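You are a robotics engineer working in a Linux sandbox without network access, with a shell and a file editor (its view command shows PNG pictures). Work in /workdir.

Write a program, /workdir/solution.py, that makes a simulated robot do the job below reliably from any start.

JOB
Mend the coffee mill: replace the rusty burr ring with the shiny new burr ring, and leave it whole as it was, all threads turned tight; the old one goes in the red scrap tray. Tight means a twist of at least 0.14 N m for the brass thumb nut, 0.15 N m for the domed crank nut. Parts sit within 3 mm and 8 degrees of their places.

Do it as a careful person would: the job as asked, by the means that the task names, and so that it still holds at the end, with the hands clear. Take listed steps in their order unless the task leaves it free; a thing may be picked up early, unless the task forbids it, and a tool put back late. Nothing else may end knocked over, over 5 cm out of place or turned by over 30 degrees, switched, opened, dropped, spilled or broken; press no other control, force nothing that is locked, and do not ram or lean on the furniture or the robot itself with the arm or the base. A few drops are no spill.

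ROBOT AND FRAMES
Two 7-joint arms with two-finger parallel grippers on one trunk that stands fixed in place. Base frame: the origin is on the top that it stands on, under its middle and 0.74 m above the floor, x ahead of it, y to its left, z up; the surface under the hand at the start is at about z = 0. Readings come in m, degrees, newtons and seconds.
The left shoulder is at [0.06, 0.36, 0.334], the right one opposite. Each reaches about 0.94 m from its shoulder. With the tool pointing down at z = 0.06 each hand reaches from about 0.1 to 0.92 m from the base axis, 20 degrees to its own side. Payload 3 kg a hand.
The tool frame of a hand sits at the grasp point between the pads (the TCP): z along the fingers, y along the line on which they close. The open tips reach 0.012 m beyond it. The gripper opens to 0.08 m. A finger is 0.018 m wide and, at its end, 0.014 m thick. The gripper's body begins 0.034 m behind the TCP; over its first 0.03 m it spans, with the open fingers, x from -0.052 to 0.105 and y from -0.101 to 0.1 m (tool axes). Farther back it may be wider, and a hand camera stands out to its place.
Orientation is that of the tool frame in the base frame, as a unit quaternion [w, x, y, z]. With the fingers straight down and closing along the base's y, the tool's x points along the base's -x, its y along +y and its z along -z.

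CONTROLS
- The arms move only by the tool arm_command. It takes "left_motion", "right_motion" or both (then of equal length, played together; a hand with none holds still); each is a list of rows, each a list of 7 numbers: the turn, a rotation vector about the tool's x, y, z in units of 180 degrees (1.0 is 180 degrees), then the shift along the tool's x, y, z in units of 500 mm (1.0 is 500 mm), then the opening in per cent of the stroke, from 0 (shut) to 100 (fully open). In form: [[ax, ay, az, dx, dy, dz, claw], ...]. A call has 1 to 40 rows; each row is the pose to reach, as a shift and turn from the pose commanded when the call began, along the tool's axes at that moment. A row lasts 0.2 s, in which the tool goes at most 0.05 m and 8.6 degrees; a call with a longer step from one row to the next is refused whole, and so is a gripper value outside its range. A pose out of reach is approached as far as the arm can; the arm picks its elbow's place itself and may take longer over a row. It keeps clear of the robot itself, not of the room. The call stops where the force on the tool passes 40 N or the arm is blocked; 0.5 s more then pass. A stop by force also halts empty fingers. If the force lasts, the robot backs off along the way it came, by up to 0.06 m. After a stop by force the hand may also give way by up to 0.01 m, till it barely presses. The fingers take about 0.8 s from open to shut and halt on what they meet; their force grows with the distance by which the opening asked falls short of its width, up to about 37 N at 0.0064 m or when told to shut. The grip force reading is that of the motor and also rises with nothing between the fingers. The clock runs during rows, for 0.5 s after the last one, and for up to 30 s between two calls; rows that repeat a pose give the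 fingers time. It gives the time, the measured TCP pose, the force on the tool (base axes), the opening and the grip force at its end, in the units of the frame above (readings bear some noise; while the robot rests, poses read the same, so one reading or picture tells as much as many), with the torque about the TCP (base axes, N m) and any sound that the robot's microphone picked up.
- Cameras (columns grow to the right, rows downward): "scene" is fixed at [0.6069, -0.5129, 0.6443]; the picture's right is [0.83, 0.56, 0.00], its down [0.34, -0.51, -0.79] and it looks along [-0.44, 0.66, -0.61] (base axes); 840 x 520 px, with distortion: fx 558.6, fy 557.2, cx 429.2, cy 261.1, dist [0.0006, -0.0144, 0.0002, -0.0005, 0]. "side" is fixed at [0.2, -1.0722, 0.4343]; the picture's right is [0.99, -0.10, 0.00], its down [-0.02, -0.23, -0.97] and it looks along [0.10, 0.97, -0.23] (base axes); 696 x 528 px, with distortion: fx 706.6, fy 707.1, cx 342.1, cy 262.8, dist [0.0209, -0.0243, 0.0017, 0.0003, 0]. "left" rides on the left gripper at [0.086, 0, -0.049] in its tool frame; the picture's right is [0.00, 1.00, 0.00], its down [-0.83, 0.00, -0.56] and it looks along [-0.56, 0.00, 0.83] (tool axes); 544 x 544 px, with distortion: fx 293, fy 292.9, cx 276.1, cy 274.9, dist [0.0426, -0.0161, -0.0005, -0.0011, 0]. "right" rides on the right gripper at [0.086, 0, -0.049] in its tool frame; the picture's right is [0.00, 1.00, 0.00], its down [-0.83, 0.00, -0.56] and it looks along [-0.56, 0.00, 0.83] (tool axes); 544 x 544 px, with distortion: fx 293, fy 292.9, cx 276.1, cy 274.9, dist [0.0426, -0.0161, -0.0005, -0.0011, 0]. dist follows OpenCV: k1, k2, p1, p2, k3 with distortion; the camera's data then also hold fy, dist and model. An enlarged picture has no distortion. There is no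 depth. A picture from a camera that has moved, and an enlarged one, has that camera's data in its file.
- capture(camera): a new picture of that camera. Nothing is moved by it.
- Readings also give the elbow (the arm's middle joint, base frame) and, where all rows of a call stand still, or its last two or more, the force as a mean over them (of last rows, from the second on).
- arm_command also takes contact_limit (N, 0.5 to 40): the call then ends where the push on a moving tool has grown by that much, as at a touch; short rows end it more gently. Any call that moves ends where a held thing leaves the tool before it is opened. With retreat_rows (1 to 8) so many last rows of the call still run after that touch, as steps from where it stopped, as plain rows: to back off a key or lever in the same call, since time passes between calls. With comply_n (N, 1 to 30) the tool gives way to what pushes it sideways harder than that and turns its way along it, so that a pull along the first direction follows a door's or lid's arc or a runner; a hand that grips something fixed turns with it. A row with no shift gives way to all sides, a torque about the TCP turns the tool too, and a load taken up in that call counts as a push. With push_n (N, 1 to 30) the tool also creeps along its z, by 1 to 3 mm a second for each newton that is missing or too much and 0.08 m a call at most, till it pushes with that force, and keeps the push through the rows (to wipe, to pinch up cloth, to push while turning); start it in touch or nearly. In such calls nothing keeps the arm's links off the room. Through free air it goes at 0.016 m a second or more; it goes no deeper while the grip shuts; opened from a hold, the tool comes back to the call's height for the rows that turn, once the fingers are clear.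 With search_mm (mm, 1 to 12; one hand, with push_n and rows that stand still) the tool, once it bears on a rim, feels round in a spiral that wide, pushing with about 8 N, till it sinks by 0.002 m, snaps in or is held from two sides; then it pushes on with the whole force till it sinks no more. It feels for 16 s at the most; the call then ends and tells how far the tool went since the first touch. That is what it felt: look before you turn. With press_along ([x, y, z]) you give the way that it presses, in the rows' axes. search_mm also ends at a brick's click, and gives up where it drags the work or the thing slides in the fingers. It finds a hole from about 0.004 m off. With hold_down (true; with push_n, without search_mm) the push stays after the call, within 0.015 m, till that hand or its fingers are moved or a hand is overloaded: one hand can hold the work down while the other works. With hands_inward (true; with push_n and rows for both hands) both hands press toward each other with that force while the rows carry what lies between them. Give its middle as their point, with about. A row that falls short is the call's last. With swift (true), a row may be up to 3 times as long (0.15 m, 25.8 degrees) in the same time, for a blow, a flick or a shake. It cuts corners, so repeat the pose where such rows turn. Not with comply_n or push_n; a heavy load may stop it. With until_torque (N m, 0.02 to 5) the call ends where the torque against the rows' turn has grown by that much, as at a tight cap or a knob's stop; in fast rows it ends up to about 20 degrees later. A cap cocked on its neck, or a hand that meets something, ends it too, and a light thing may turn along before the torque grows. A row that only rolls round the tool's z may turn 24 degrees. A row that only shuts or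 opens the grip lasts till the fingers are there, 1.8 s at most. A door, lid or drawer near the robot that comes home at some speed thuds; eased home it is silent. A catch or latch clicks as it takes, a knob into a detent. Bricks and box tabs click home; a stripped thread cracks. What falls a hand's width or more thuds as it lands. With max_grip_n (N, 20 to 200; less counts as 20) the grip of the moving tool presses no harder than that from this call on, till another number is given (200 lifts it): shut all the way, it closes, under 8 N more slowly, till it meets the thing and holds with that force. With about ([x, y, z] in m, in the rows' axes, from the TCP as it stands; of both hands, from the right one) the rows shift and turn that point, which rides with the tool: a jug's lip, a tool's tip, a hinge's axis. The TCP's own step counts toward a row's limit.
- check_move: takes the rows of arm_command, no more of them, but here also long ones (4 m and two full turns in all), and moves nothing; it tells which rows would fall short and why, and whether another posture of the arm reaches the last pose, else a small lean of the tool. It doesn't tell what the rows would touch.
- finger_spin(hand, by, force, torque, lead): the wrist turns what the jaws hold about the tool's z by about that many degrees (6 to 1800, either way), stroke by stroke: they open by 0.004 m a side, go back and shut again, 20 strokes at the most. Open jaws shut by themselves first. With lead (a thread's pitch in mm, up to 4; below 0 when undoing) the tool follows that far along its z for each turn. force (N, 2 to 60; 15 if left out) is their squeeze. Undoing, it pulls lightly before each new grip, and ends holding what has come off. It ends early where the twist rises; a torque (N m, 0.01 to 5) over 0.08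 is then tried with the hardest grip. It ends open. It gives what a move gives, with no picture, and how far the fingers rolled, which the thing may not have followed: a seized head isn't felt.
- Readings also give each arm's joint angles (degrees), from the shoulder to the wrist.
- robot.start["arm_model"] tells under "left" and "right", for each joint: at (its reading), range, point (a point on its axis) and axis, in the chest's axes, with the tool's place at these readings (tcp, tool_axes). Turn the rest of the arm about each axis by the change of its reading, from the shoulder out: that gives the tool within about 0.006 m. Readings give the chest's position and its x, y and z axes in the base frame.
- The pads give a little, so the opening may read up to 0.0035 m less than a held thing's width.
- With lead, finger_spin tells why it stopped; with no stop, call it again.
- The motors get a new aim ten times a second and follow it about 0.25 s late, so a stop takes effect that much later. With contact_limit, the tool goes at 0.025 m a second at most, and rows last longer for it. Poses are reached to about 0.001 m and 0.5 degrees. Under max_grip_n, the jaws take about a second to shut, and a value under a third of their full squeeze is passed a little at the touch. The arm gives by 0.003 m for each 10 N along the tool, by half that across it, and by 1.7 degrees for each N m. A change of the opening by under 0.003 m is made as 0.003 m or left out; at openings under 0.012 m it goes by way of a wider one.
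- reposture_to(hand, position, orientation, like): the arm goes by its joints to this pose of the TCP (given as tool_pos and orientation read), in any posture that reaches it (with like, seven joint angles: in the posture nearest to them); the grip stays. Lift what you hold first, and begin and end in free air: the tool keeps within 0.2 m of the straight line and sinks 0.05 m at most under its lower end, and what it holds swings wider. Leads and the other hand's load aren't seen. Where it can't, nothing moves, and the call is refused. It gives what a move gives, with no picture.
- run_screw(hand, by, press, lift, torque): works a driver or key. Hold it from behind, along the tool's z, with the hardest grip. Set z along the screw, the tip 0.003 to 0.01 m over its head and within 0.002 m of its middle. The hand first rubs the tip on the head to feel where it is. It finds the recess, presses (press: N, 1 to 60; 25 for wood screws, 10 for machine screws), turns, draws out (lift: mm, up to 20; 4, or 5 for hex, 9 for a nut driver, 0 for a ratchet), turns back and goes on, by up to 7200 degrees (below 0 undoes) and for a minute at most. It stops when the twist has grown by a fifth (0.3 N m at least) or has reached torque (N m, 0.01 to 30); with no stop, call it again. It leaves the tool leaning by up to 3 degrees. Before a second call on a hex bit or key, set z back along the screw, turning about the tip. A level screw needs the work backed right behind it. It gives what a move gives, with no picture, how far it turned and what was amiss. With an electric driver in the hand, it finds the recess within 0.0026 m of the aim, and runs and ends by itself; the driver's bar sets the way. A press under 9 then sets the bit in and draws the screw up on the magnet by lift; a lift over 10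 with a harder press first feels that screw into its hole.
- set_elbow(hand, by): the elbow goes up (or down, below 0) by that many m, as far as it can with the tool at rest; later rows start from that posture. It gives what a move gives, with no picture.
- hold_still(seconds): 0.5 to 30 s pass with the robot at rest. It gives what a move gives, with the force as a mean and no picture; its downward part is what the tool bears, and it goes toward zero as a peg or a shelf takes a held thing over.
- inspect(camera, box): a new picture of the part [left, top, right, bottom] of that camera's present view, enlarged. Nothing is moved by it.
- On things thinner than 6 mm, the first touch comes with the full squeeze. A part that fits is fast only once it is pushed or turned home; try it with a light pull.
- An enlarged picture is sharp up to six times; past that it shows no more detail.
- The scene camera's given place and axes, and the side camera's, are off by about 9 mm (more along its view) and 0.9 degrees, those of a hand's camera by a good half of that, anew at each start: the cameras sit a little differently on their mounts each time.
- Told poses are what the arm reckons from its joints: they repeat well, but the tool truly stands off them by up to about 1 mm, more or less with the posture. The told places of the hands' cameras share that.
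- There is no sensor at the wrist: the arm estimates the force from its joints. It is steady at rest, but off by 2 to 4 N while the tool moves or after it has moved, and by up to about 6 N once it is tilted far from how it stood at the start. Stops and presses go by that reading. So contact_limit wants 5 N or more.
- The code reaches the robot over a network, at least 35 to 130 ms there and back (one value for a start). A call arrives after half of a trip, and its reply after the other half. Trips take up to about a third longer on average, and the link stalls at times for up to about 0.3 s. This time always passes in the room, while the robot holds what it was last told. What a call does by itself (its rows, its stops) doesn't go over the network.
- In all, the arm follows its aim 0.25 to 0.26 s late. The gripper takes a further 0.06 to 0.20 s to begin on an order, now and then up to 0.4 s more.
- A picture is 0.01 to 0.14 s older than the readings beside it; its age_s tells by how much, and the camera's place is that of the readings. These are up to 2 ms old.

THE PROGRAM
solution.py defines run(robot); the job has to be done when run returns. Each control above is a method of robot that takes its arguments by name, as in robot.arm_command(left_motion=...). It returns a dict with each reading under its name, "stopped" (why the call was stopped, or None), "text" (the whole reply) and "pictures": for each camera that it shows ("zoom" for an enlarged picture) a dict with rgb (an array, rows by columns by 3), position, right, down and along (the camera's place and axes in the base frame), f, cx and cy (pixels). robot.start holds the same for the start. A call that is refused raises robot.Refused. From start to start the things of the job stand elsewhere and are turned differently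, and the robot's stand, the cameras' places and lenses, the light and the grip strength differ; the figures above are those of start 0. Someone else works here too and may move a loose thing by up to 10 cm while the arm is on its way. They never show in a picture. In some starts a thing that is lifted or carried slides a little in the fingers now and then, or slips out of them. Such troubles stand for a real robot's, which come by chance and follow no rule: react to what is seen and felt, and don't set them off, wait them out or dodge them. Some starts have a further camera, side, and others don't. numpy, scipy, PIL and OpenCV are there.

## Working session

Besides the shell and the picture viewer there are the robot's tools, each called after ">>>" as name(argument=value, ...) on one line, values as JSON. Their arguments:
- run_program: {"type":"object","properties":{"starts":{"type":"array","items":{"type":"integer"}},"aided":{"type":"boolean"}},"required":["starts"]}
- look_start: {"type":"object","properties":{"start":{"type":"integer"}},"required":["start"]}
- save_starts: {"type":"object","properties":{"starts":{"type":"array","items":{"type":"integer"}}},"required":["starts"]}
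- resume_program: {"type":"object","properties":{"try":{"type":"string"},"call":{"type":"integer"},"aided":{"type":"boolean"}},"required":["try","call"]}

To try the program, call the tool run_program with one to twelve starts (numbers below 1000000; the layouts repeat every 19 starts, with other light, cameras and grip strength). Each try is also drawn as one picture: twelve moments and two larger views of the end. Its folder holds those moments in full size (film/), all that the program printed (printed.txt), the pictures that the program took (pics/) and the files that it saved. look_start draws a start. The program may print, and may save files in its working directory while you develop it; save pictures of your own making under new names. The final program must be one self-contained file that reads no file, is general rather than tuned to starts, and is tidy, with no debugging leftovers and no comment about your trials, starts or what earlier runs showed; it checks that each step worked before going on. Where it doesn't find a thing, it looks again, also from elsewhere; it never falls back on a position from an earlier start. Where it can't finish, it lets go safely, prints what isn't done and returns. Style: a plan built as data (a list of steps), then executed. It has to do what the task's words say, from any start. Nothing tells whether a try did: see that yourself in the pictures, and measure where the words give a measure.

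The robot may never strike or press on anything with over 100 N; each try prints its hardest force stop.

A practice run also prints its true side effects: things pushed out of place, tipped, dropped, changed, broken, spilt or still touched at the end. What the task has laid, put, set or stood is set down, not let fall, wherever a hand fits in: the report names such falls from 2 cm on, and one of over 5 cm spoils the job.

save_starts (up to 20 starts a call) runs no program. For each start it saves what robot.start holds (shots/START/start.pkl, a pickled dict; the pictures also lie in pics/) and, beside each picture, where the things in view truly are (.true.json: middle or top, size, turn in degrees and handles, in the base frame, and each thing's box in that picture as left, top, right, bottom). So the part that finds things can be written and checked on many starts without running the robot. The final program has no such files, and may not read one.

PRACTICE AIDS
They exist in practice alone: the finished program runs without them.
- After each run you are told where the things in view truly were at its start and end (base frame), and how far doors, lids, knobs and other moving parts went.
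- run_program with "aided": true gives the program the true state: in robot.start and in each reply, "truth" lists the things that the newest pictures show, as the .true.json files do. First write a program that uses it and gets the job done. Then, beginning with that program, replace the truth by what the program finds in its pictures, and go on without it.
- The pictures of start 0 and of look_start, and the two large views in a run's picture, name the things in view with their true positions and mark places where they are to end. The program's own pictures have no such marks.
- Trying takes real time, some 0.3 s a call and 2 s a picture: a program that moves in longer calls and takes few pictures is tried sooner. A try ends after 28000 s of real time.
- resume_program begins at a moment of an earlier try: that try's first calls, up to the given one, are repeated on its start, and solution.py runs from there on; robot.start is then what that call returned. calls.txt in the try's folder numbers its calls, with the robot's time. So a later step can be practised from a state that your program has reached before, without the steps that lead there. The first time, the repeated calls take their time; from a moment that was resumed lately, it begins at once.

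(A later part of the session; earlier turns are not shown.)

View /tmp/m.png

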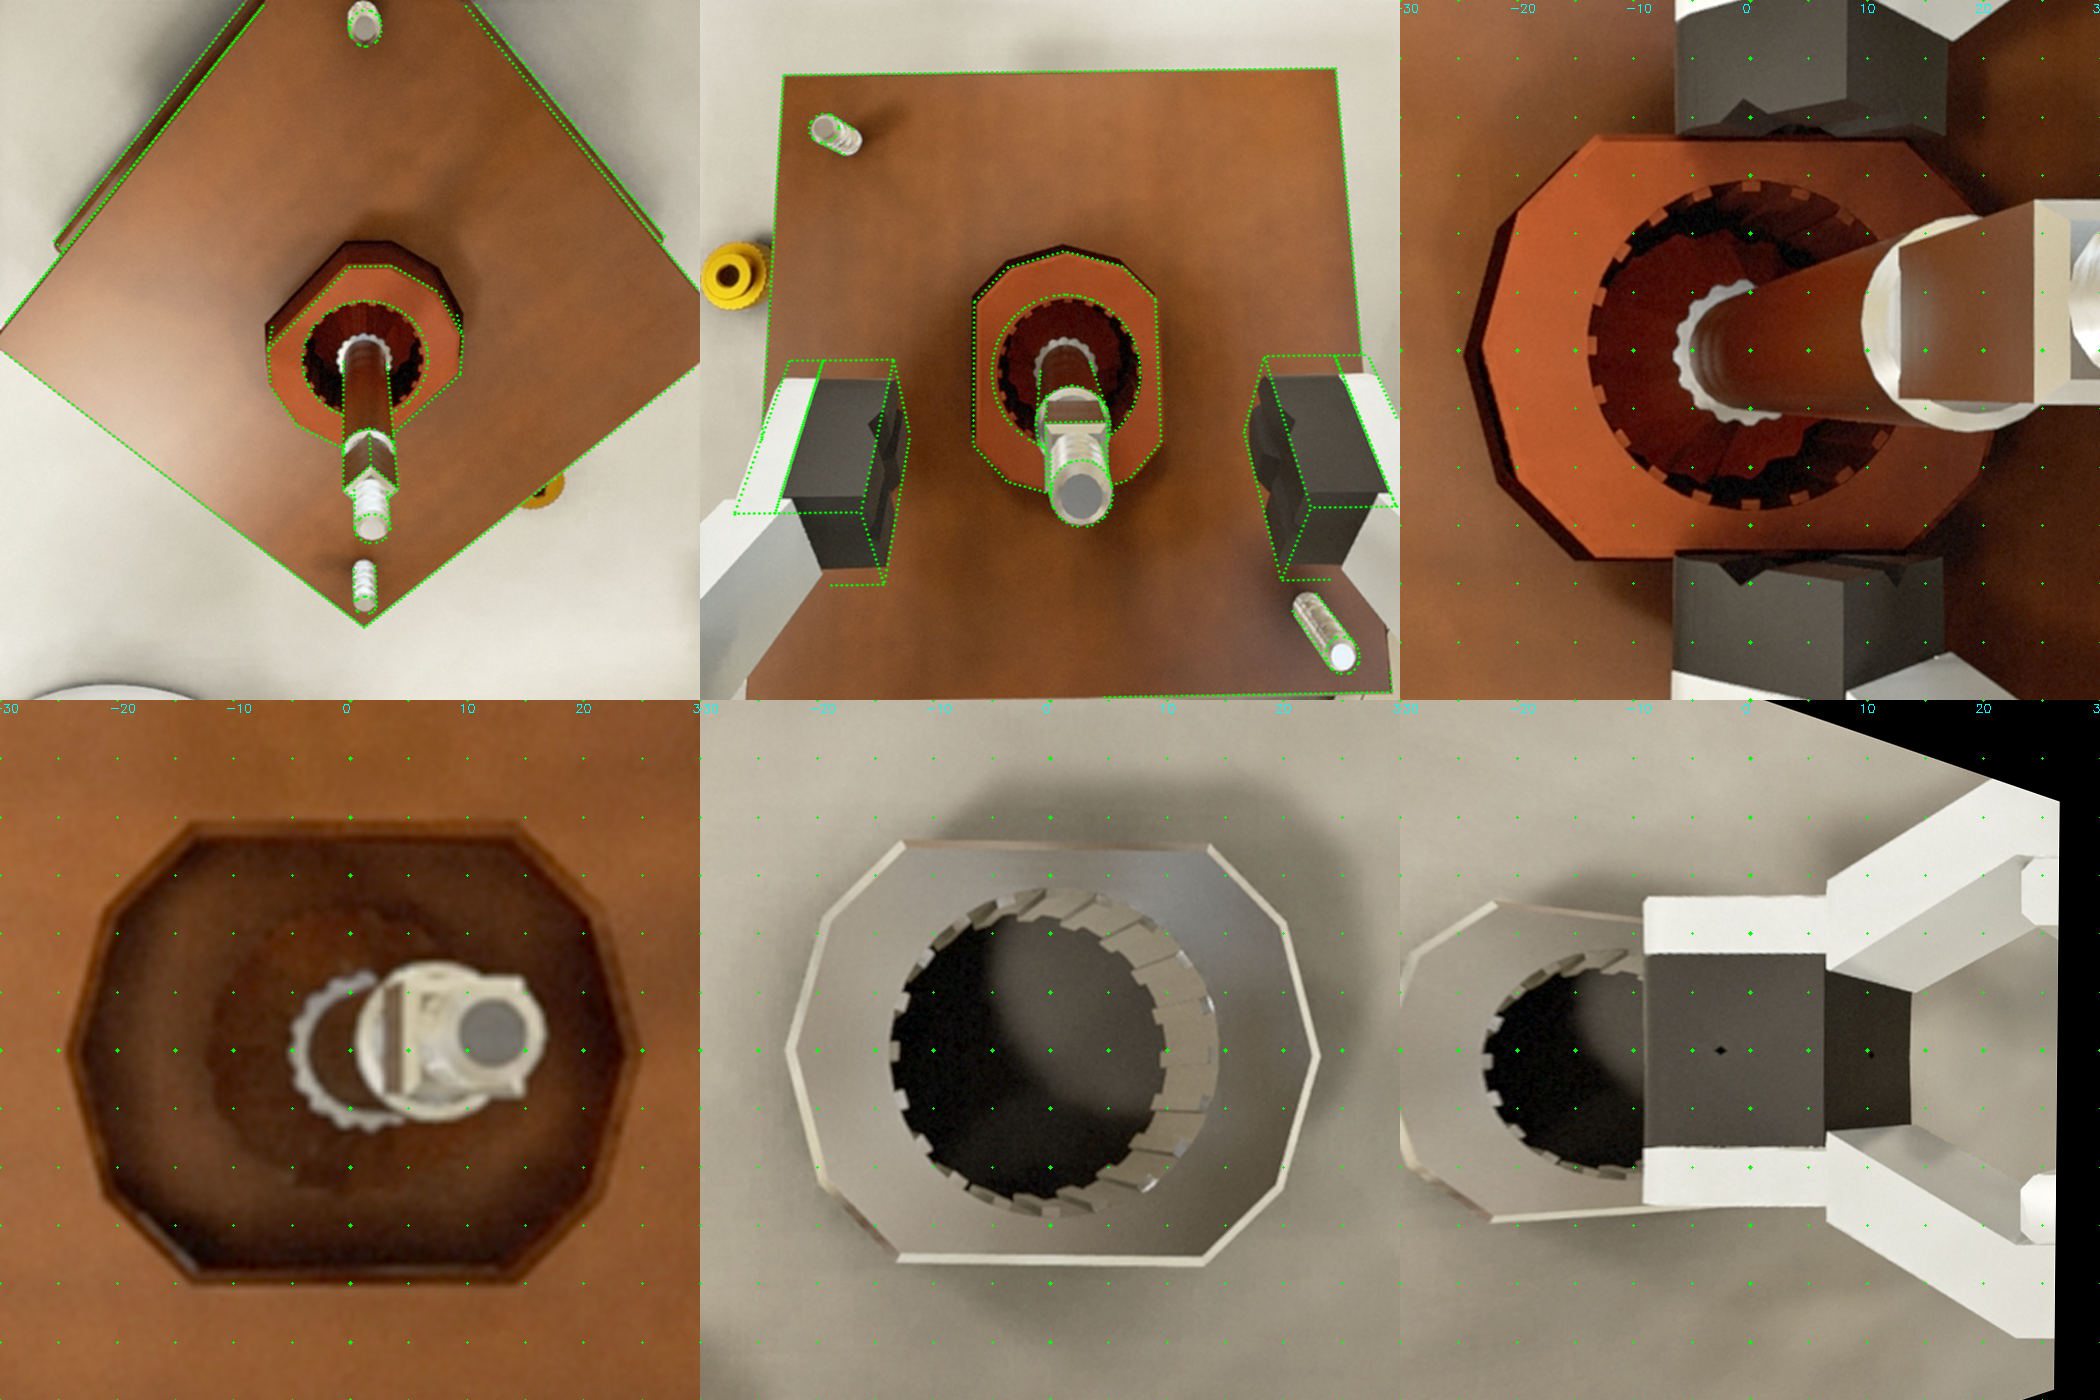

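```bash
cd /workdir; ls; ls dev runs; wc -l dev/*.py; cat dev/a1_frames.py; cat dev/a2_shapes.py
```

```text
dev
pics
runs
shots
solution.py
start0
dev:
a1_frames.py
a2_shapes.py
a3_sight.py
ana.py
lib0.py
mont.py
p1_geom.py
p2_arm.py
vlib.py
x_lib.py

runs:
002_start9
003_start3
004_start3
005_start3
006_start0
008_start3
009_start3
010_start3
011_start3
012_start3
013_start3
014_start3
015_start3
016_start10
016_start11
016_start12
016_start15
017_start10
017_start11
017_start12
017_start15
018_start1
  102 dev/a1_frames.py
  118 dev/a2_shapes.py
  108 dev/a3_sight.py
   36 dev/ana.py
  153 dev/lib0.py
    8 dev/mont.py
  213 dev/p1_geom.py
   69 dev/p2_arm.py
   42 dev/vlib.py
   49 dev/x_lib.py
  898 total
"""Mend the coffee mill: strip it, swap the burr ring, build it up again and tighten the nuts."""
import cv2
import numpy as np
from scipy.spatial import ConvexHull
from scipy.spatial.transform import Rotation

# ---------------------------------------------------------------- frames

UP = np.array([0.0, 0.0, 1.0])
FINGERS_DOWN = np.diag([-1.0, 1.0, -1.0])


def vec(x, y, z=0.0):
    return np.array([x, y, z], float)


def turn(axis, degrees):
    return Rotation.from_euler(axis, degrees, degrees=True).as_matrix()


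def heading(degrees):
    return vec(np.cos(np.radians(degrees)), np.sin(np.radians(degrees)))


def bearing(v):
    return np.degrees(np.arctan2(v[1], v[0]))


def wrap(degrees, period=360.0):
    return (degrees + period / 2) % period - period / 2


def unit(v):
    return v / np.maximum(np.linalg.norm(v, axis=-1, keepdims=True), 1e-12)


def level_gap(a, b):
    return float(np.hypot(a[0] - b[0], a[1] - b[1]))


def rotvec(R):
    return Rotation.from_matrix(R).as_rotvec()


class Pose:
    """A rigid frame: origin p and axes R."""

    def __init__(self, p, R=np.eye(3)):
        self.p, self.R = np.array(p, float), np.array(R, float)

    def __matmul__(self, other):
        return Pose(self.p + self.R @ other.p, self.R @ other.R)

    def inv(self):
        return Pose(-self.R.T @ self.p, self.R.T)

    def out(self, points):
        return np.asarray(points, float) @ self.R.T + self.p

    def into(self, points):
        return (np.asarray(points, float) - self.p) @ self.R

    def shifted(self, by):
        return Pose(self.p + by, self.R)

    def raised(self, dz):
        return self.shifted(dz * UP)

    def at_height(self, z):
        return self.raised(z - self.p[2])

    def spun(self, degrees):
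        """Turned about the vertical through its own origin."""
        return Pose(self.p, turn('z', degrees) @ self.R)

    def nudged(self, twist):
        """Shifted and turned (a rotation vector) along its own axes."""
        return self @ Pose(twist[:3], Rotation.from_rotvec(twist[3:]).as_matrix())

    def toward(self, other, share):
        step = Rotation.from_rotvec(share * rotvec(self.R.T @ other.R)).as_matrix()
        return Pose(self.p + share * (other.p - self.p), self.R @ step)

    def angle_to(self, other):
        return float(np.degrees(np.linalg.norm(rotvec(self.R.T @ other.R))))

    @property
    def yaw(self):
        return bearing(self.R[:, 0])

    @property
    def tilt(self):
        return float(np.degrees(np.arccos(np.clip(self.R[2, 2], -1, 1))))


def standing(p, yaw=0.0):
    return Pose(p, turn('z', yaw))


def tool(p, yaw, tilt=0.0):
    """Fingers down, the camera looking toward yaw; a positive tilt swings the camera up over the TCP."""
    return Pose(p, turn('z', yaw) @ FINGERS_DOWN @ turn('y', tilt))


# ---------------------------------------------------------------- shapes of the things

class Shape:
    """Convex pieces (corners, planes) and the edges that a picture can show (two ends, two face normals)."""

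    def __init__(self, pieces=(), edges=()):
        self.pieces, self.edges = list(pieces), np.reshape(edges, (-1, 4, 3))

    def __add__(self, other):
        return Shape(self.pieces + other.pieces, np.concatenate([self.edges, other.edges]))

    def placed(self, pose):
        pieces = []
        for corners, planes in self.pieces:
            normals = planes[:, :3] @ pose.R.T
            pieces.append((pose.out(corners), np.c_[normals, planes[:, 3] - normals @ pose.p]))
        return Shape(pieces, np.concatenate([pose.out(self.edges[:, :2]), self.edges[:, 2:] @ pose.R.T], 1))

    def at(self, x, y, z=0.0):
        return self.placed(Pose((x, y, z)))

    def plain(self):
        """The same bulk, with no edges to match."""
        return Shape(self.pieces)

    @property
    def corners(self):
        return np.concatenate([corners for corners, _ in self.pieces])

    def distance(self, points):
        """A lower bound of the distance from each point."""
        nearest = np.full(points.shape[:-1], np.inf)
        for _, planes in self.pieces:
            nearest = np.minimum(nearest, (points @ planes[:, :3].T + planes[:, 3]).max(-1))
        return nearest

    def hides(self, points, eye):
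        hidden = np.zeros(len(points), bool)
        for _, planes in self.pieces:
            near = points @ planes[:, :3].T + planes[:, 3] + 2e-4
            rise = planes[:, :3] @ eye + planes[:, 3] - near
            crossing = -near / np.where(np.abs(rise) < 1e-9, 1e-9, rise)
            enters = np.where(rise < 0, crossing, 0).max(1, initial=0)
            hidden |= enters < np.where(rise >= 0, crossing, 1).min(1, initial=1)
        return hidden


def solid(corners):
    hull = ConvexHull(corners)
    normals = hull.equations[:, :3]
    edges = [[*hull.points[np.delete(hull.simplices[face], k)], normals[face], normals[other]]
             for face in range(len(normals)) for k, other in enumerate(hull.neighbors[face])
             if other > face and normals[face] @ normals[other] < 0.99999]
    return Shape([(hull.points[hull.vertices], np.unique(hull.equations.round(7), axis=0))], edges)


def layer(outline, z):
    return np.c_[outline, np.full(len(outline), z)]


def prism(outline, low, high):
    return solid(np.r_[layer(outline, low), layer(outline, high)])


def disc(radius, sides=32):
    return np.array([radius * heading(360 * i / sides)[:2] for i in range(sides)])


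def oblong(length, width):
    return np.array([(1, 1), (-1, 1), (-1, -1), (1, -1)]) * [length / 2, width / 2]


def lathe(*profile, sides=32):
    """A convex body of revolution from (radius, height) pairs."""
    return solid(np.concatenate([layer(disc(radius, sides), z) for radius, z in profile]))


def mark(outline, z):
    """The rim of a hole or hollow in a level face."""
    points = layer(outline, z)
    return Shape(edges=[[a, b, UP, -UP] for a, b in zip(points, np.roll(points, -1, 0))])


def mirrored(quarter):
    quarter = np.array(quarter)
    half = np.r_[quarter, quarter[::-1] * [-1, 1]]
    return np.r_[half, -half]


STUD_REACH, STUD_BEARING, PLATE_TOP = 0.068, 45.0, 0.090
STUDS = [STUD_REACH * heading(STUD_BEARING + half_turn) for half_turn in (0, 180)]

RING_OUTLINE = mirrored([(0.023, 0.0), (0.0199, 0.0115), (0.0133, 0.018)])
RING = prism(RING_OUTLINE, 0, 0.022) + mark(disc(0.0145), 0.022)
THUMB_NUT = lathe((0.007, 0), (0.007, 0.005)) + lathe((0.0108, 0.004), (0.0108, 0.016)) + mark(disc(0.0033, 16), 0.016)
DOME_NUT = lathe((0.0118, 0), (0.0118, 0.012), (0.008, 0.017), (0.003, 0.019))
CRANK = (lathe((0.01, 0), (0.01, 0.014)) + prism(oblong(0.079, 0.012), 0.009, 0.013).at(0.0395, 0) +
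         lathe((0.009, 0.013), (0.012, 0.02), (0.012, 0.03), (0.008, 0.037)).at(0.079, 0) + mark(oblong(0.008, 0.008), 0.014))
HOPPER = (prism(oblong(0.158, 0.022), 0, 0.005) + lathe((0.027, 0.005), (0.027, 0.022)) +
          lathe((0.024, 0.022), (0.032, 0.05), (0.032, 0.056), sides=48) + mark(disc(0.029, 48), 0.056) +
          mark(disc(0.004, 16), 0.005).at(STUD_REACH, 0) + mark(disc(0.004, 16), 0.005).at(-STUD_REACH, 0))
BOX = (prism(oblong(0.136, 0.136), 0, 0.008) + prism(oblong(0.116, 0.116), 0, 0.086) +
       prism(oblong(0.128, 0.128), 0.082, PLATE_TOP) + prism(oblong(0.016, 0.02), 0.023, 0.04).at(0, -0.066).plain() +
       lathe((0.005, 0.1), (0.005, 0.147), sides=16) + prism(oblong(0.007, 0.007), 0.146, 0.161) +
       lathe((0.003, 0.16), (0.003, 0.174), sides=16) +
       sum((lathe((0.003, 0.089), (0.003, 0.108), sides=16).at(*stud) for stud in STUDS), Shape()))
TRAY = prism(oblong(0.13, 0.1), 0, 0.022)


def finger_shape(width):
    """Both fingers in the tool frame."""
    pad = prism(oblong(0.018, 0.0095), -0.008, 0.012).at(0, 0.00475)
    back = prism(oblong(0.018, 0.0045), -0.008, 0.012).at(0, 0.01175)
    stem = solid(np.r_[layer(oblong(0.018, 0.008) + [0, 0.01], -0.007), layer(oblong(0.022, 0.014) + [0, 0.026], -0.04)])
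    finger = (pad + back + stem.plain()).at(0, width / 2)
    return finger + finger.placed(standing(np.zeros(3), 180))
```

```bash
cd /workdir; cat dev/a3_sight.py; cat dev/vlib.py
```

```text
# ---------------------------------------------------------------- matching shapes to pictures

LENS_DIP = 34.23
NOMINAL_MOUNT = Pose((0.0861, 0, -0.0497), turn('y', -LENS_DIP) @ turn('z', 90))
MOUNT_PLAY = np.array([0.004, 0.004, 0.007, 0.01, 0.01, 0.01])
ON_TABLE = np.array([0.02, 0.02, 0, 0, 0, 0.3])


class View:
    """An undistorted picture of the hand camera, with the tool pose and the fingers at that moment."""

    def __init__(self, picture, width, mount):
        self.image = picture['rgb'].astype(np.float32)
        self.f, self.centre = picture['f'], np.array([picture['cx'], picture['cy']])
        axes = Rotation.from_matrix(np.array([picture['right'], picture['down'], picture['along']]).T).as_matrix()
        self.tool = Pose(picture['position'], axes) @ NOMINAL_MOUNT.inv()
        self.fingers, self.mount = finger_shape(width).placed(self.tool), mount
        self.soft = cv2.GaussianBlur(16 * np.sqrt(self.image + 6), (0, 0), 1.0)

    @property
    def camera(self):
        return self.tool @ self.mount

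    def pixels(self, points, camera=None):
        local = (camera or self.camera).into(points)
        return self.centre + self.f * local[..., :2] / np.maximum(local[..., 2:], 1e-3)

    def holds(self, pixels, border=3):
        return ((pixels > border) & (pixels < np.array(self.image.shape[1::-1]) - 1 - border)).all(-1)

    def outline(self, shape, others=Shape(), spacing=6.0):
        """Points along the edges of a placed shape that show here, and the directions across them in the picture."""
        eye = self.camera.p
        a, b, first, second = shape.edges.transpose(1, 0, 2)
        front = [((eye - a) * normal).sum(1) > 0 for normal in (first, second)]
        shown = (front[0] != front[1]) | (front[0] & ((first * second).sum(1) < 0.5))
        a, b = a[shown], b[shown]
        span = self.pixels(b) - self.pixels(a)
        ends = np.cumsum(np.minimum(np.linalg.norm(span, axis=1), 2000) + 1e-9)
        along = np.arange(spacing / 2, ends[-1] if len(ends) else 0, spacing)
        edge = np.searchsorted(ends, along)
        share = (ends[edge] - along) / np.diff(ends, prepend=0)[edge]
        points, across = a[edge] + share[:, None] * (b - a)[edge], unit(span[edge, ::-1] * [1, -1])
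        inside = self.holds(self.pixels(points))
        points, across = points[inside], across[inside]
        seen = ~(shape + others + self.fingers).hides(points, eye)
        return points[seen], across[seen]

    def edge_offsets(self, pixels, across, reach):
        """For each pixel: how far across the likeliest edge lies, and how sure (0 to 1) that edge is."""
        steps = np.arange(-np.ceil(reach) - 2, np.ceil(reach) + 3)
        line = pixels[:, None] + steps[:, None] * across[:, None]
        profile = 0
        for side in (-2, 0, 2):
            at = (line + side * (across[:, ::-1] * [1, -1])[:, None]).astype(np.float32)
            profile = profile + cv2.remap(self.soft, at, None, cv2.INTER_LINEAR, borderMode=cv2.BORDER_REPLICATE) / 3
        slope = np.linalg.norm(profile[:, 2:] - profile[:, :-2], axis=2) / 2
        before, here, after = slope[:, :-2], slope[:, 1:-1], slope[:, 2:]
        sure = np.where((here >= before) & (here > after), here ** 2 / (here ** 2 + 36), 0)
        rows = np.arange(len(pixels))
        best = (sure * here ** 0.3 * np.exp(-0.5 * (steps[2:-2] / (0.7 * reach)) ** 2)).argmax(1)
        before, here, after = before[rows, best], here[rows, best], after[rows, best]
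        return steps[2:-2][best] + 0.5 * (after - before) / np.maximum(2 * here - before - after, 1e-6), sure[rows, best]


def match(views, shape, pose, freedom, reach, others=Shape(), mount_play=np.zeros(6)):
    """Moves a shape (and, given mount_play, the camera on the hand) till its edges lie on those of the pictures.

    freedom is the expected error of the pose along and about its own axes, reach how far off (m) an edge may be at
    first. Gives the pose and the share of the shape's edges that the pictures bear out.
    """
    spread, mount = np.r_[freedom, mount_play], views[0].mount
    free, state, support = np.flatnonzero(spread), np.zeros(12), 0.0
    for gap in np.r_[np.geomspace(reach, 0.0006, 7), 0.0005, 0.0005]:
        now = pose.nudged(state[:6])
        slopes, misses, weights, borne = [], [], [], []
        for view in views:
            view.mount = mount.nudged(state[6:])
            targets = [(shape.placed(now), True)] + [(view.fingers, False)] * bool(mount_play.any())
            for target, loose in targets:
                points, across = view.outline(target, others)
                if not len(points):
                    continue
                pixels = view.pixels(points)
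                span = max(2.5, gap * view.f / np.median(np.linalg.norm(points - view.camera.p, axis=1)))
                offset, sure = view.edge_offsets(pixels, across, span)
                columns = []
                for trial in state + 1e-5 * np.eye(12)[free]:
                    moved = pose.nudged(trial[:6]).out(now.into(points)) if loose else points
                    columns.append(((view.pixels(moved, view.tool @ mount.nudged(trial[6:])) - pixels) * across).sum(1) / 1e-5)
                slopes.append(np.transpose(columns) / span)
                misses.append(offset / span)
                weights.append(sure)
                borne.extend(sure * (np.abs(offset) < 0.6 * span) if loose else [])
        if len(borne) < 12:
            return now, 0.0
        slopes, misses, weights, step = np.concatenate(slopes), np.concatenate(misses), np.concatenate(weights), np.zeros(len(free))
        for _ in range(4):
            weighted = slopes.T * weights / (1 + ((misses - slopes @ step) / 0.35) ** 2)
            step = np.linalg.solve(weighted @ slopes + np.diag(spread[free] ** -2.0),
                                   weighted @ misses - state[free] / spread[free] ** 2)
        state[free] += step
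        support = float(np.mean(borne))
    for view in views:
        view.mount = mount.nudged(state[6:])
    return pose.nudged(state[:6]), support
import glob,json,pickle,time,os
for _f in sorted(glob.glob('/workdir/dev/a[0-9]_*.py')): exec(compile(open(_f).read(),_f,'exec'))
def load_views(f,tags=None):
    out=[]
    for v in pickle.load(open(f,'rb')):
        if tags and v['tag'] not in tags: continue
        p=dict(v['pic'])
        if 'dist' in p:
            p['rgb']=cv2.undistort(p['rgb'],np.array([[p['f'],0,p['cx']],[0,p['fy'],p['cy']],[0,0,1]]),np.array(p['dist']))
        w=View(p,v['width'],NOMINAL_MOUNT); w.tag=v['tag']; w.truth=v.get('truth',[]); out.append(w)
    return out
def png_view(f,width,mount=NOMINAL_MOUNT):
    p=json.load(open(f.replace('.png','.json'))); p['rgb']=cv2.imread(f)[...,::-1].copy()
    if 'dist' in p: p['rgb']=cv2.undistort(p['rgb'],np.array([[p['f'],0,p['cx']],[0,p['fy'],p['cy']],[0,0,1]]),np.array(p['dist']))
    return View(p,width,mount)
def overlay(view,shapes,scale=1.5,gamma=0.7):
    im=cv2.resize((255*(view.image/255)**gamma).astype(np.uint8)[...,::-1],None,fx=scale,fy=scale,interpolation=cv2.INTER_CUBIC).copy()
    allS=sum(shapes,Shape())
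    for s in shapes:
        pts,_=view.outline(s,allS,spacing=4)
        for u in view.pixels(pts): cv2.circle(im,(int(round(((u[0]+.5)*scale-.5)*16)),int(round(((u[1]+.5)*scale-.5)*16))),12,(0,255,0),-1,cv2.LINE_AA,4)
    return im
def sheet(ims,cols,f='/tmp/m.png'):
    ims=list(ims)+[np.zeros_like(ims[0])]*(-len(ims)%cols)
    cv2.imwrite(f,np.vstack([np.hstack(ims[i:i+cols]) for i in range(0,len(ims),cols)]))
def ortho(view,pose,half,n=700,grid=0.005,gamma=0.7):
    g=(np.arange(n)-n/2)*2*half/n; X,Y=np.meshgrid(g,-g); P=pose.out(np.stack([X,Y,0*X],-1))
    im=cv2.remap((255*(view.image/255)**gamma).astype(np.uint8)[...,::-1],view.pixels(P).astype(np.float32),None,cv2.INTER_CUBIC).copy()
    k=int(half/grid)
    for i in range(-k,k+1):
        u=int(round(n/2+i*grid*n/2/half))
        for j in range(-k,k+1): cv2.circle(im,(u,int(round(n/2+j*grid*n/2/half))),2 if i*j==0 else 1,(0,255,0),-1)
        if i%2==0: cv2.putText(im,f'{i*grid*1000:.0f}',(u-8,12),0,0.4,(255,255,0),1)
    return im
def mill_truth(views):
    for v in views:
        for t in v.truth:
            if t['name']=='coffee mill box': return standing(vec(*t['centre'][:2]),t['yaw'])
def mdesc(m):
    d=NOMINAL_MOUNT.inv()@m; return f'{(d.p*1000).round(2)} {np.degrees(rotvec(d.R)).round(2)}'
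def whole():
    return BOX+HOPPER.placed(standing(0.09*UP,45))+THUMB_NUT.at(*STUDS[0][:2],0.095)+THUMB_NUT.at(*STUDS[1][:2],0.095)+CRANK.at(0,0,0.147)+DOME_NUT.at(0,0,0.161)
```

```bash
cd /workdir; sed -n '/class Chain/,$p' dev/p1_geom.py; cat dev/p2_arm.py; cat dev/x_lib.py
```

```text
class Chain:
    """Forward and inverse kinematics of one arm, for many postures at once."""

    def __init__(self, start, side):
        model = start['arm_model'][side]
        chest = Pose(start['chest position'], np.array(start['chest axes']).T)
        self.at, self.limits = np.radians(model['at']), np.radians(model['range'])
        self.points, self.axes = chest.out(model['point']), unit(np.array(model['axis']) @ chest.R.T)
        self.tcp = chest @ Pose(model['tcp'], Rotation.from_matrix(np.array(model['tool_axes']).T).as_matrix())
        self.shoulder = self.points[0]

    def forward(self, Q):
        R, t = np.tile(np.eye(3), (len(Q), 1, 1)), np.zeros((len(Q), 3))
        points, axes = [], []
        for i, (point, axis) in enumerate(zip(self.points, self.axes)):
            points.append(R @ point + t)
            axes.append(R @ axis)
            K, a = np.cross(np.eye(3), axis), (Q[:, i] - self.at[i])[:, None, None]
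            R = R @ (np.eye(3) + np.sin(a) * K + (1 - np.cos(a)) * (K @ K))
            t = points[-1] - R @ point
        return R @ self.tcp.p + t, R @ self.tcp.R, np.stack(points, 1), np.stack(axes, 1)

    def solve(self, goal, Q, rounds=25):
        """Postures near Q that reach the goal, and which of them do."""
        for _ in range(rounds):
            p, R, points, axes = self.forward(Q)
            error = np.c_[goal.p - p, 0.3 * rotvec(goal.R @ R.transpose(0, 2, 1))]
            reached = np.linalg.norm(error, axis=1) < 5e-4
            if reached.all():
                break
            J = np.concatenate([np.cross(axes, p[:, None] - points), 0.3 * axes], 2)
            step = (J @ np.linalg.solve(J.transpose(0, 2, 1) @ J + 1e-4 * np.eye(6), error[..., None]))[..., 0]
            step *= np.minimum(1, 0.5 / (np.abs(step).max(1, keepdims=True) + 1e-9))
            Q = np.clip(Q + step, self.limits[:, 0], self.limits[:, 1])
        return Q, reached

    def seeds(self, goal):
        """Elbow-up postures with several swivels, wrist bends and rolls, as starts for solve."""
        facing = np.radians(bearing(goal.p - self.shoulder)) * np.sign(self.axes[0][2])
        return np.array([[facing - s, 0.3, s, 2.1, w, 0.7, r] for s in (-0.7, 0.0, 0.5, 1.0)
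                         for w in (-1.6, 0.0, 1.6) for r in (-2.9, -0.8, 1.3)])

    def slack(self, Q):
        """Degrees left to the nearest joint limit."""
        return np.degrees(np.minimum(Q - self.limits[:, 0], self.limits[:, 1] - Q).min(1))

    def balls(self, Q):
        """Centres of the balls (radii LINK_RADII) that stand for the links from the upper arm to the wrist."""
        p, R, points, axes = self.forward(Q)
        shoulder, upper, elbow, wrist = points[:, 0], points[:, 2], points[:, 3], points[:, 4]
        back = -R[:, :, 2]
        bend = elbow + unit(np.cross(axes[:, 3], axes[:, 4])) * 0.0825
        bend = wrist + axes[:, 4] * ((bend - wrist) * axes[:, 4]).sum(1, keepdims=True)
        return np.stack([0.5 * (shoulder + upper), upper, elbow, bend, 0.67 * bend + 0.33 * wrist,
                         0.33 * bend + 0.67 * wrist, wrist, p + 0.24 * back, p + 0.19 * back, p + 0.14 * back], 1)


LINK_RADII = np.array([0.07, 0.08, 0.1, 0.075, 0.065, 0.075, 0.085, 0.055, 0.055, 0.048])


def hand_balls(width):
    """Centres (tool frame) and radii of the balls that stand for the gripper and its camera."""
    balls = [(0, y, z, 0.023) for y in np.linspace(-0.08, 0.08, 9) for z in (-0.055, -0.085)]
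    balls += [(0.091, 0, -0.064, 0.021), (0.06, 0, -0.085, 0.01), (-0.04, 0, -0.058, 0.018), (-0.04, 0, -0.074, 0.018)]
    balls += [(0, -0.065, -0.127, 0.03), (0, 0.07, -0.118, 0.02)]
    for s in (-1, 1):
        balls += [(0, s * (width / 2 + 0.007), 0.002, 0.01), (0, s * (width / 2 + 0.016), -0.022, 0.012)]
    balls = np.array(balls)
    return balls[:, :3], balls[:, 3]


def box_distance(points, pose, low, high):
    local = pose.into(points)
    d = np.maximum(np.array(low) - local, local - np.array(high))
    return np.linalg.norm(np.maximum(d, 0), axis=-1) + np.minimum(d.max(-1), 0)


def post_distance(points, foot, radius, height):
    across = np.hypot(points[..., 0] - foot[0], points[..., 1] - foot[1]) - radius
    above = points[..., 2] - height
    return np.hypot(np.maximum(across, 0), np.maximum(above, 0)) + np.minimum(np.maximum(across, above), 0)


def rod_distance(points, a, b, radius):
    share = np.clip((points - a) @ (b - a) / ((b - a) @ (b - a)), 0, 1)
    return np.linalg.norm(points - a - share[..., None] * (b - a), axis=-1) - radius


def trunk_distance(points):
    """Distance to the robot's head mast and its foot."""
    return np.minimum.reduce([post_distance(points, (0, 0), 0.046, 0.1),
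                              box_distance(points, Pose((0, 0, 0)), (-0.09, -0.025, 0.085), (0.072, 0.025, 0.118)),
                              rod_distance(points, vec(0, 0, 0.1), vec(-0.16, 0, 1.0), 0.02)])


def pedestal_distance(points, shoulder):
    """Distance to the foot and the upright first link of an arm."""
    foot = Pose(shoulder * [1, 1, 0])
    return np.minimum.reduce([post_distance(points, shoulder, 0.065, 0.4), post_distance(points, shoulder, 0.08, 0.1),
                              box_distance(points, foot, (-0.16, -0.095, 0), (0.0, 0.095, 0.08)),
                              np.linalg.norm(points - shoulder, axis=-1) - 0.105])


LEAFLET_HALF_WIDTH, LEAFLET_DEPTH, LEAFLET_HEIGHT = 0.21, 0.193, 0.265


def leaflet_distance(points, pose):
    """Distance to the leaning leaflet; its frame lies on the middle of its lower edge, with y pointing behind it."""
    local = pose.into(points)
    face = local @ unit(vec(0, -LEAFLET_HEIGHT, LEAFLET_DEPTH))
    block = box_distance(points, pose, (-LEAFLET_HALF_WIDTH, 0, 0), (LEAFLET_HALF_WIDTH, LEAFLET_DEPTH, LEAFLET_HEIGHT))
    return np.maximum(face - 0.003, block)


# ---------------------------------------------------------------- driving an arm

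ROW_SHIFT, ROW_TURN, ROW_ROLL, MAX_ROWS, FULL_OPENING = 0.04, 8.0, 23.9, 40, 0.08


class Trouble(Exception):
    """A step did not go as planned."""


def between(start, goal, shift=ROW_SHIFT, angle=ROW_TURN):
    """Poses along the straight way from start to goal, one for each row."""
    count = int(max(1, np.ceil(np.linalg.norm(goal.p - start.p) / shift), np.ceil(start.angle_to(goal) / angle - 1e-6)))
    return [start.toward(goal, (i + 1) / count) for i in range(count)]


class Arm:
    """One arm: its last readings, the pose it was last told (aim), and its moves."""

    def __init__(self, robot, side):
        self.robot, self.side, self.chain = robot, side, Chain(robot.start, side)
        self.note(robot.start)
        self.aim, self.opening = self.pose, min(self.width, FULL_OPENING)

    def note(self, reply):
        w, x, y, z = reply[self.side + '_orientation']
        self.reply = reply
        self.pose = Pose(reply[self.side + '_tool_pos'], Rotation.from_quat([x, y, z, w]).as_matrix())
        self.joints = np.radians(reply[self.side + '_joint angles'])
        self.width = reply[self.side + '_gripper_width']
        self.force = np.array(reply[self.side + '_ft_force'])
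        self.torque = np.array(reply[self.side + '_wrist_torque'])

    def rows(self, path):
        rows = []
        for pose, opening in path:
            local = self.aim.inv() @ pose
            rows.append([*(rotvec(local.R) / np.pi).tolist(), *(local.p / 0.5).tolist(), float(100 * opening / FULL_OPENING)])
        return {self.side + '_motion': rows}

    def reaches(self, poses):
        """Whether the robot says that it can pass through these poses from where it stands."""
        return 'fall short' not in self.robot.check_move(**self.rows([(pose, self.opening) for pose in poses]))['text']

    def play(self, path, **limits):
        """Runs a list of (pose, opening) and tells whether it ran to its end."""
        for first in range(0, len(path), MAX_ROWS):
            part = path[first:first + MAX_ROWS]
            self.note(self.robot.arm_command(**self.rows(part), **limits))
            self.aim, self.opening = part[-1]
            if self.reply['stopped'] or 'out of reach' in self.reply['text']:
                self.aim = self.pose
                return False
        return True

    def go(self, goal, opening=None, shift=ROW_SHIFT, angle=ROW_TURN, rest=0, **limits):
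        opening = self.opening if opening is None else opening
        return self.play([(pose, opening) for pose in between(self.aim, goal, shift, angle) + [goal] * rest], **limits)

    def grip(self, opening):
        return self.play([(self.aim, opening)])

    def swing(self, goal, joints):
        x, y, z, w = Rotation.from_matrix(goal.R).as_quat().tolist()
        self.note(self.robot.reposture_to(hand=self.side, position=goal.p.tolist(), orientation=[w, x, y, z],
                                          like=np.degrees(joints).tolist()))
        self.aim = self.pose if self.reply['stopped'] else goal
        return not self.reply['stopped']

# ---- experiment helpers
import json,builtins,traceback,time,pickle
def print(*a):
    with open('log.txt','a') as f: builtins.print(*a,file=f)
def run(robot):
    try: main(robot)
    except Exception: print(traceback.format_exc()[-900:]); builtins.print('EXC')
MODEL={'arm_model': {'left': {'at': [-18.2, -23.7, -0.48, 140.03, -0.21, 63.66, -18.55], 'range': [[-164.0, 164.0], [-99.0, 99.0], [-164.0, 164.0], [6.0, 174.0], [-164.0, 164.0], [-33.0, 179.0], [-209.0, 119.0]], 'point': [[0.06, 0.36, 0.0], [0.06, 0.36, 0.0], [-0.0607, 0.3203, 0.2894], [0.0109, 0.3446, 0.3225], [0.3718, 0.4659, 0.2262], [0.3718, 0.4659, 0.2262], [0.4552, 0.4939, 0.1192]], 'axis': [[0.0, 0.0, -1.0], [-0.3123, 0.95, 0.0], [0.3818, 0.1255, -0.9157], [-0.3195, 0.9476, -0.0033], [-0.8497, -0.285, 0.4436], [-0.318, 0.9481, -0.0001], [-0.0002, 0.0, 1.0]], 'tcp': [0.4553, 0.4939, 0.0192], 'tool_axes': [[-1.0, 0.0001, -0.0002], [0.0001, 1.0, 0.0], [0.0002, 0.0, -1.0]]}, 'right': {'at': [25.69, 13.66, 5.26, 88.35, -1.26, 78.06, 31.08], 'range': [[-164.0, 164.0], [-99.0, 99.0], [-164.0, 164.0], [6.0, 174.0], [-164.0, 164.0], [-33.0, 179.0], [-209.0, 119.0]],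 'point': [[0.06, -0.36, 0.0], [0.06, -0.36, 0.0], [0.1273, -0.3276, 0.3071], [0.1959, -0.2862, 0.2877], [0.5333, -0.0851, 0.2888], [0.5333, -0.0851, 0.2888], [0.6086, -0.0397, 0.1818]], 'axis': [[0.0, 0.0, 1.0], [-0.4336, 0.9011, 0.0], [0.2128, 0.1024, 0.9717], [-0.5121, 0.8587, 0.0217], [0.8379, 0.5049, -0.2072], [-0.5161, 0.8565, 0.0001], [-0.0003, 0.0, -1.0]], 'tcp': [0.6086, -0.0397, 0.0818], 'tool_axes': [[-1.0, 0.0002, 0.0003], [0.0002, 1.0, 0.0], [-0.0003, 0.0, -1.0]]}}, 'chest axes': [[1.0, 0.0, 0.0], [0.0, 1.0, 0.0], [0.0, 0.0, 1.0]], 'chest position': [0.0001, 0.0004, 0.3341]}
class Resumed:
    def __init__(s,robot):
        s._r=robot; s.start=dict(robot.start if 'right_tool_pos' in robot.start else robot.hold_still(seconds=0.5))
        if 'arm_model' not in s.start: s.start.update(MODEL)
        s.Refused=robot.Refused
    def __getattr__(s,n): return getattr(s._r,n)
def extra(r):
    return ' | '.join(l for l in r['text'].split('\n') if not l.startswith(('left_','right_','chest','time','head','stops so far'))).split('joints allow')[0]
def show(A,tag='',*names):
    e=np.degrees(rotvec(A.pose.R@A.aim.R.T))
    print(f"{tag} t{A.reply['time']} p{A.pose.p.round(4)} err{((A.pose.p-A.aim.p)*1000).round(1)} {e.round(1)} F{A.force} T{A.torque} w{A.width} J{np.degrees(A.joints).round().astype(int).tolist()}",A.reply['stopped'] or '',extra(A.reply)[:300])
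    tr(A.reply,*names)
def tr(r,*names):
    for x in r.get('truth',[]):
        if any(n in x['name'] for n in names): print('   T',x['name'],x.get('centre'),x.get('yaw'),x.get('tilt'),x.get('foot_top_z'))
def zoom(A,X=None,half=105):
    if X is None: u=(276,410)
    else:
        d=A.pose.into(X)-[0.086,0,-0.049]; z=d@[-0.5639,0,0.8259]
        u=(276+293*d[1]/z,275+293*(d@[-0.8259,0,-0.5639])/z)
    u=np.clip(u,half,544-half)
    return A.robot.inspect(camera=A.side,box=[int(u[0]-half),int(u[1]-half),int(u[0]+half),int(u[1]+half)])
def best_posture(K,path,leaf,width=0.04,other=(0.06,0.36,0.334)):
    other=np.array(other)
    Q,ok=K.solve(path[0],K.seeds(path[0]),40); Q=Q[ok]
    if not len(Q): return None
    Q0=Q.copy(); slack=np.full(len(Q),999.); clear=np.full(len(Q),1.)
    hb,hr=hand_balls(width)
    for g in path:
        Q,ok=K.solve(g,Q,10); slack=np.minimum(slack,np.where(ok,K.slack(Q),-1))
        B=K.balls(Q); 
        d=np.minimum.reduce([trunk_distance(B),pedestal_distance(B,other),leaflet_distance(B,leaf),B[...,2]])-LINK_RADII
        d2=pedestal_distance(B[:,5:],K.shoulder)-LINK_RADII[5:]
        P=g.out(hb); h=(np.minimum.reduce([trunk_distance(P),pedestal_distance(P,other),pedestal_distance(P,K.shoulder),leaflet_distance(P,leaf)])-hr).min()
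        clear=np.minimum(clear,np.minimum(np.minimum(d.min(1),d2.min(1)),h))
    sc=np.minimum(slack/15,1)*1+np.minimum(clear/0.04,1)-0.002*np.abs(np.degrees(Q0[:,2]))-0.001*np.abs(np.degrees(Q0[:,4]))-5*(slack<1)-5*(clear<0)
    i=sc.argmax(); return Q0[i],round(slack[i]),round(clear[i]*1000)
def visit(A,path,leaf,tag='visit'):
    q,s,c=best_posture(A.chain,path,leaf); A.swing(path[0],q); show(A,f'{tag} slack{s} clear{c} q{np.degrees(q).round()}')
    print('   reaches',A.reaches(path[1:]))
```

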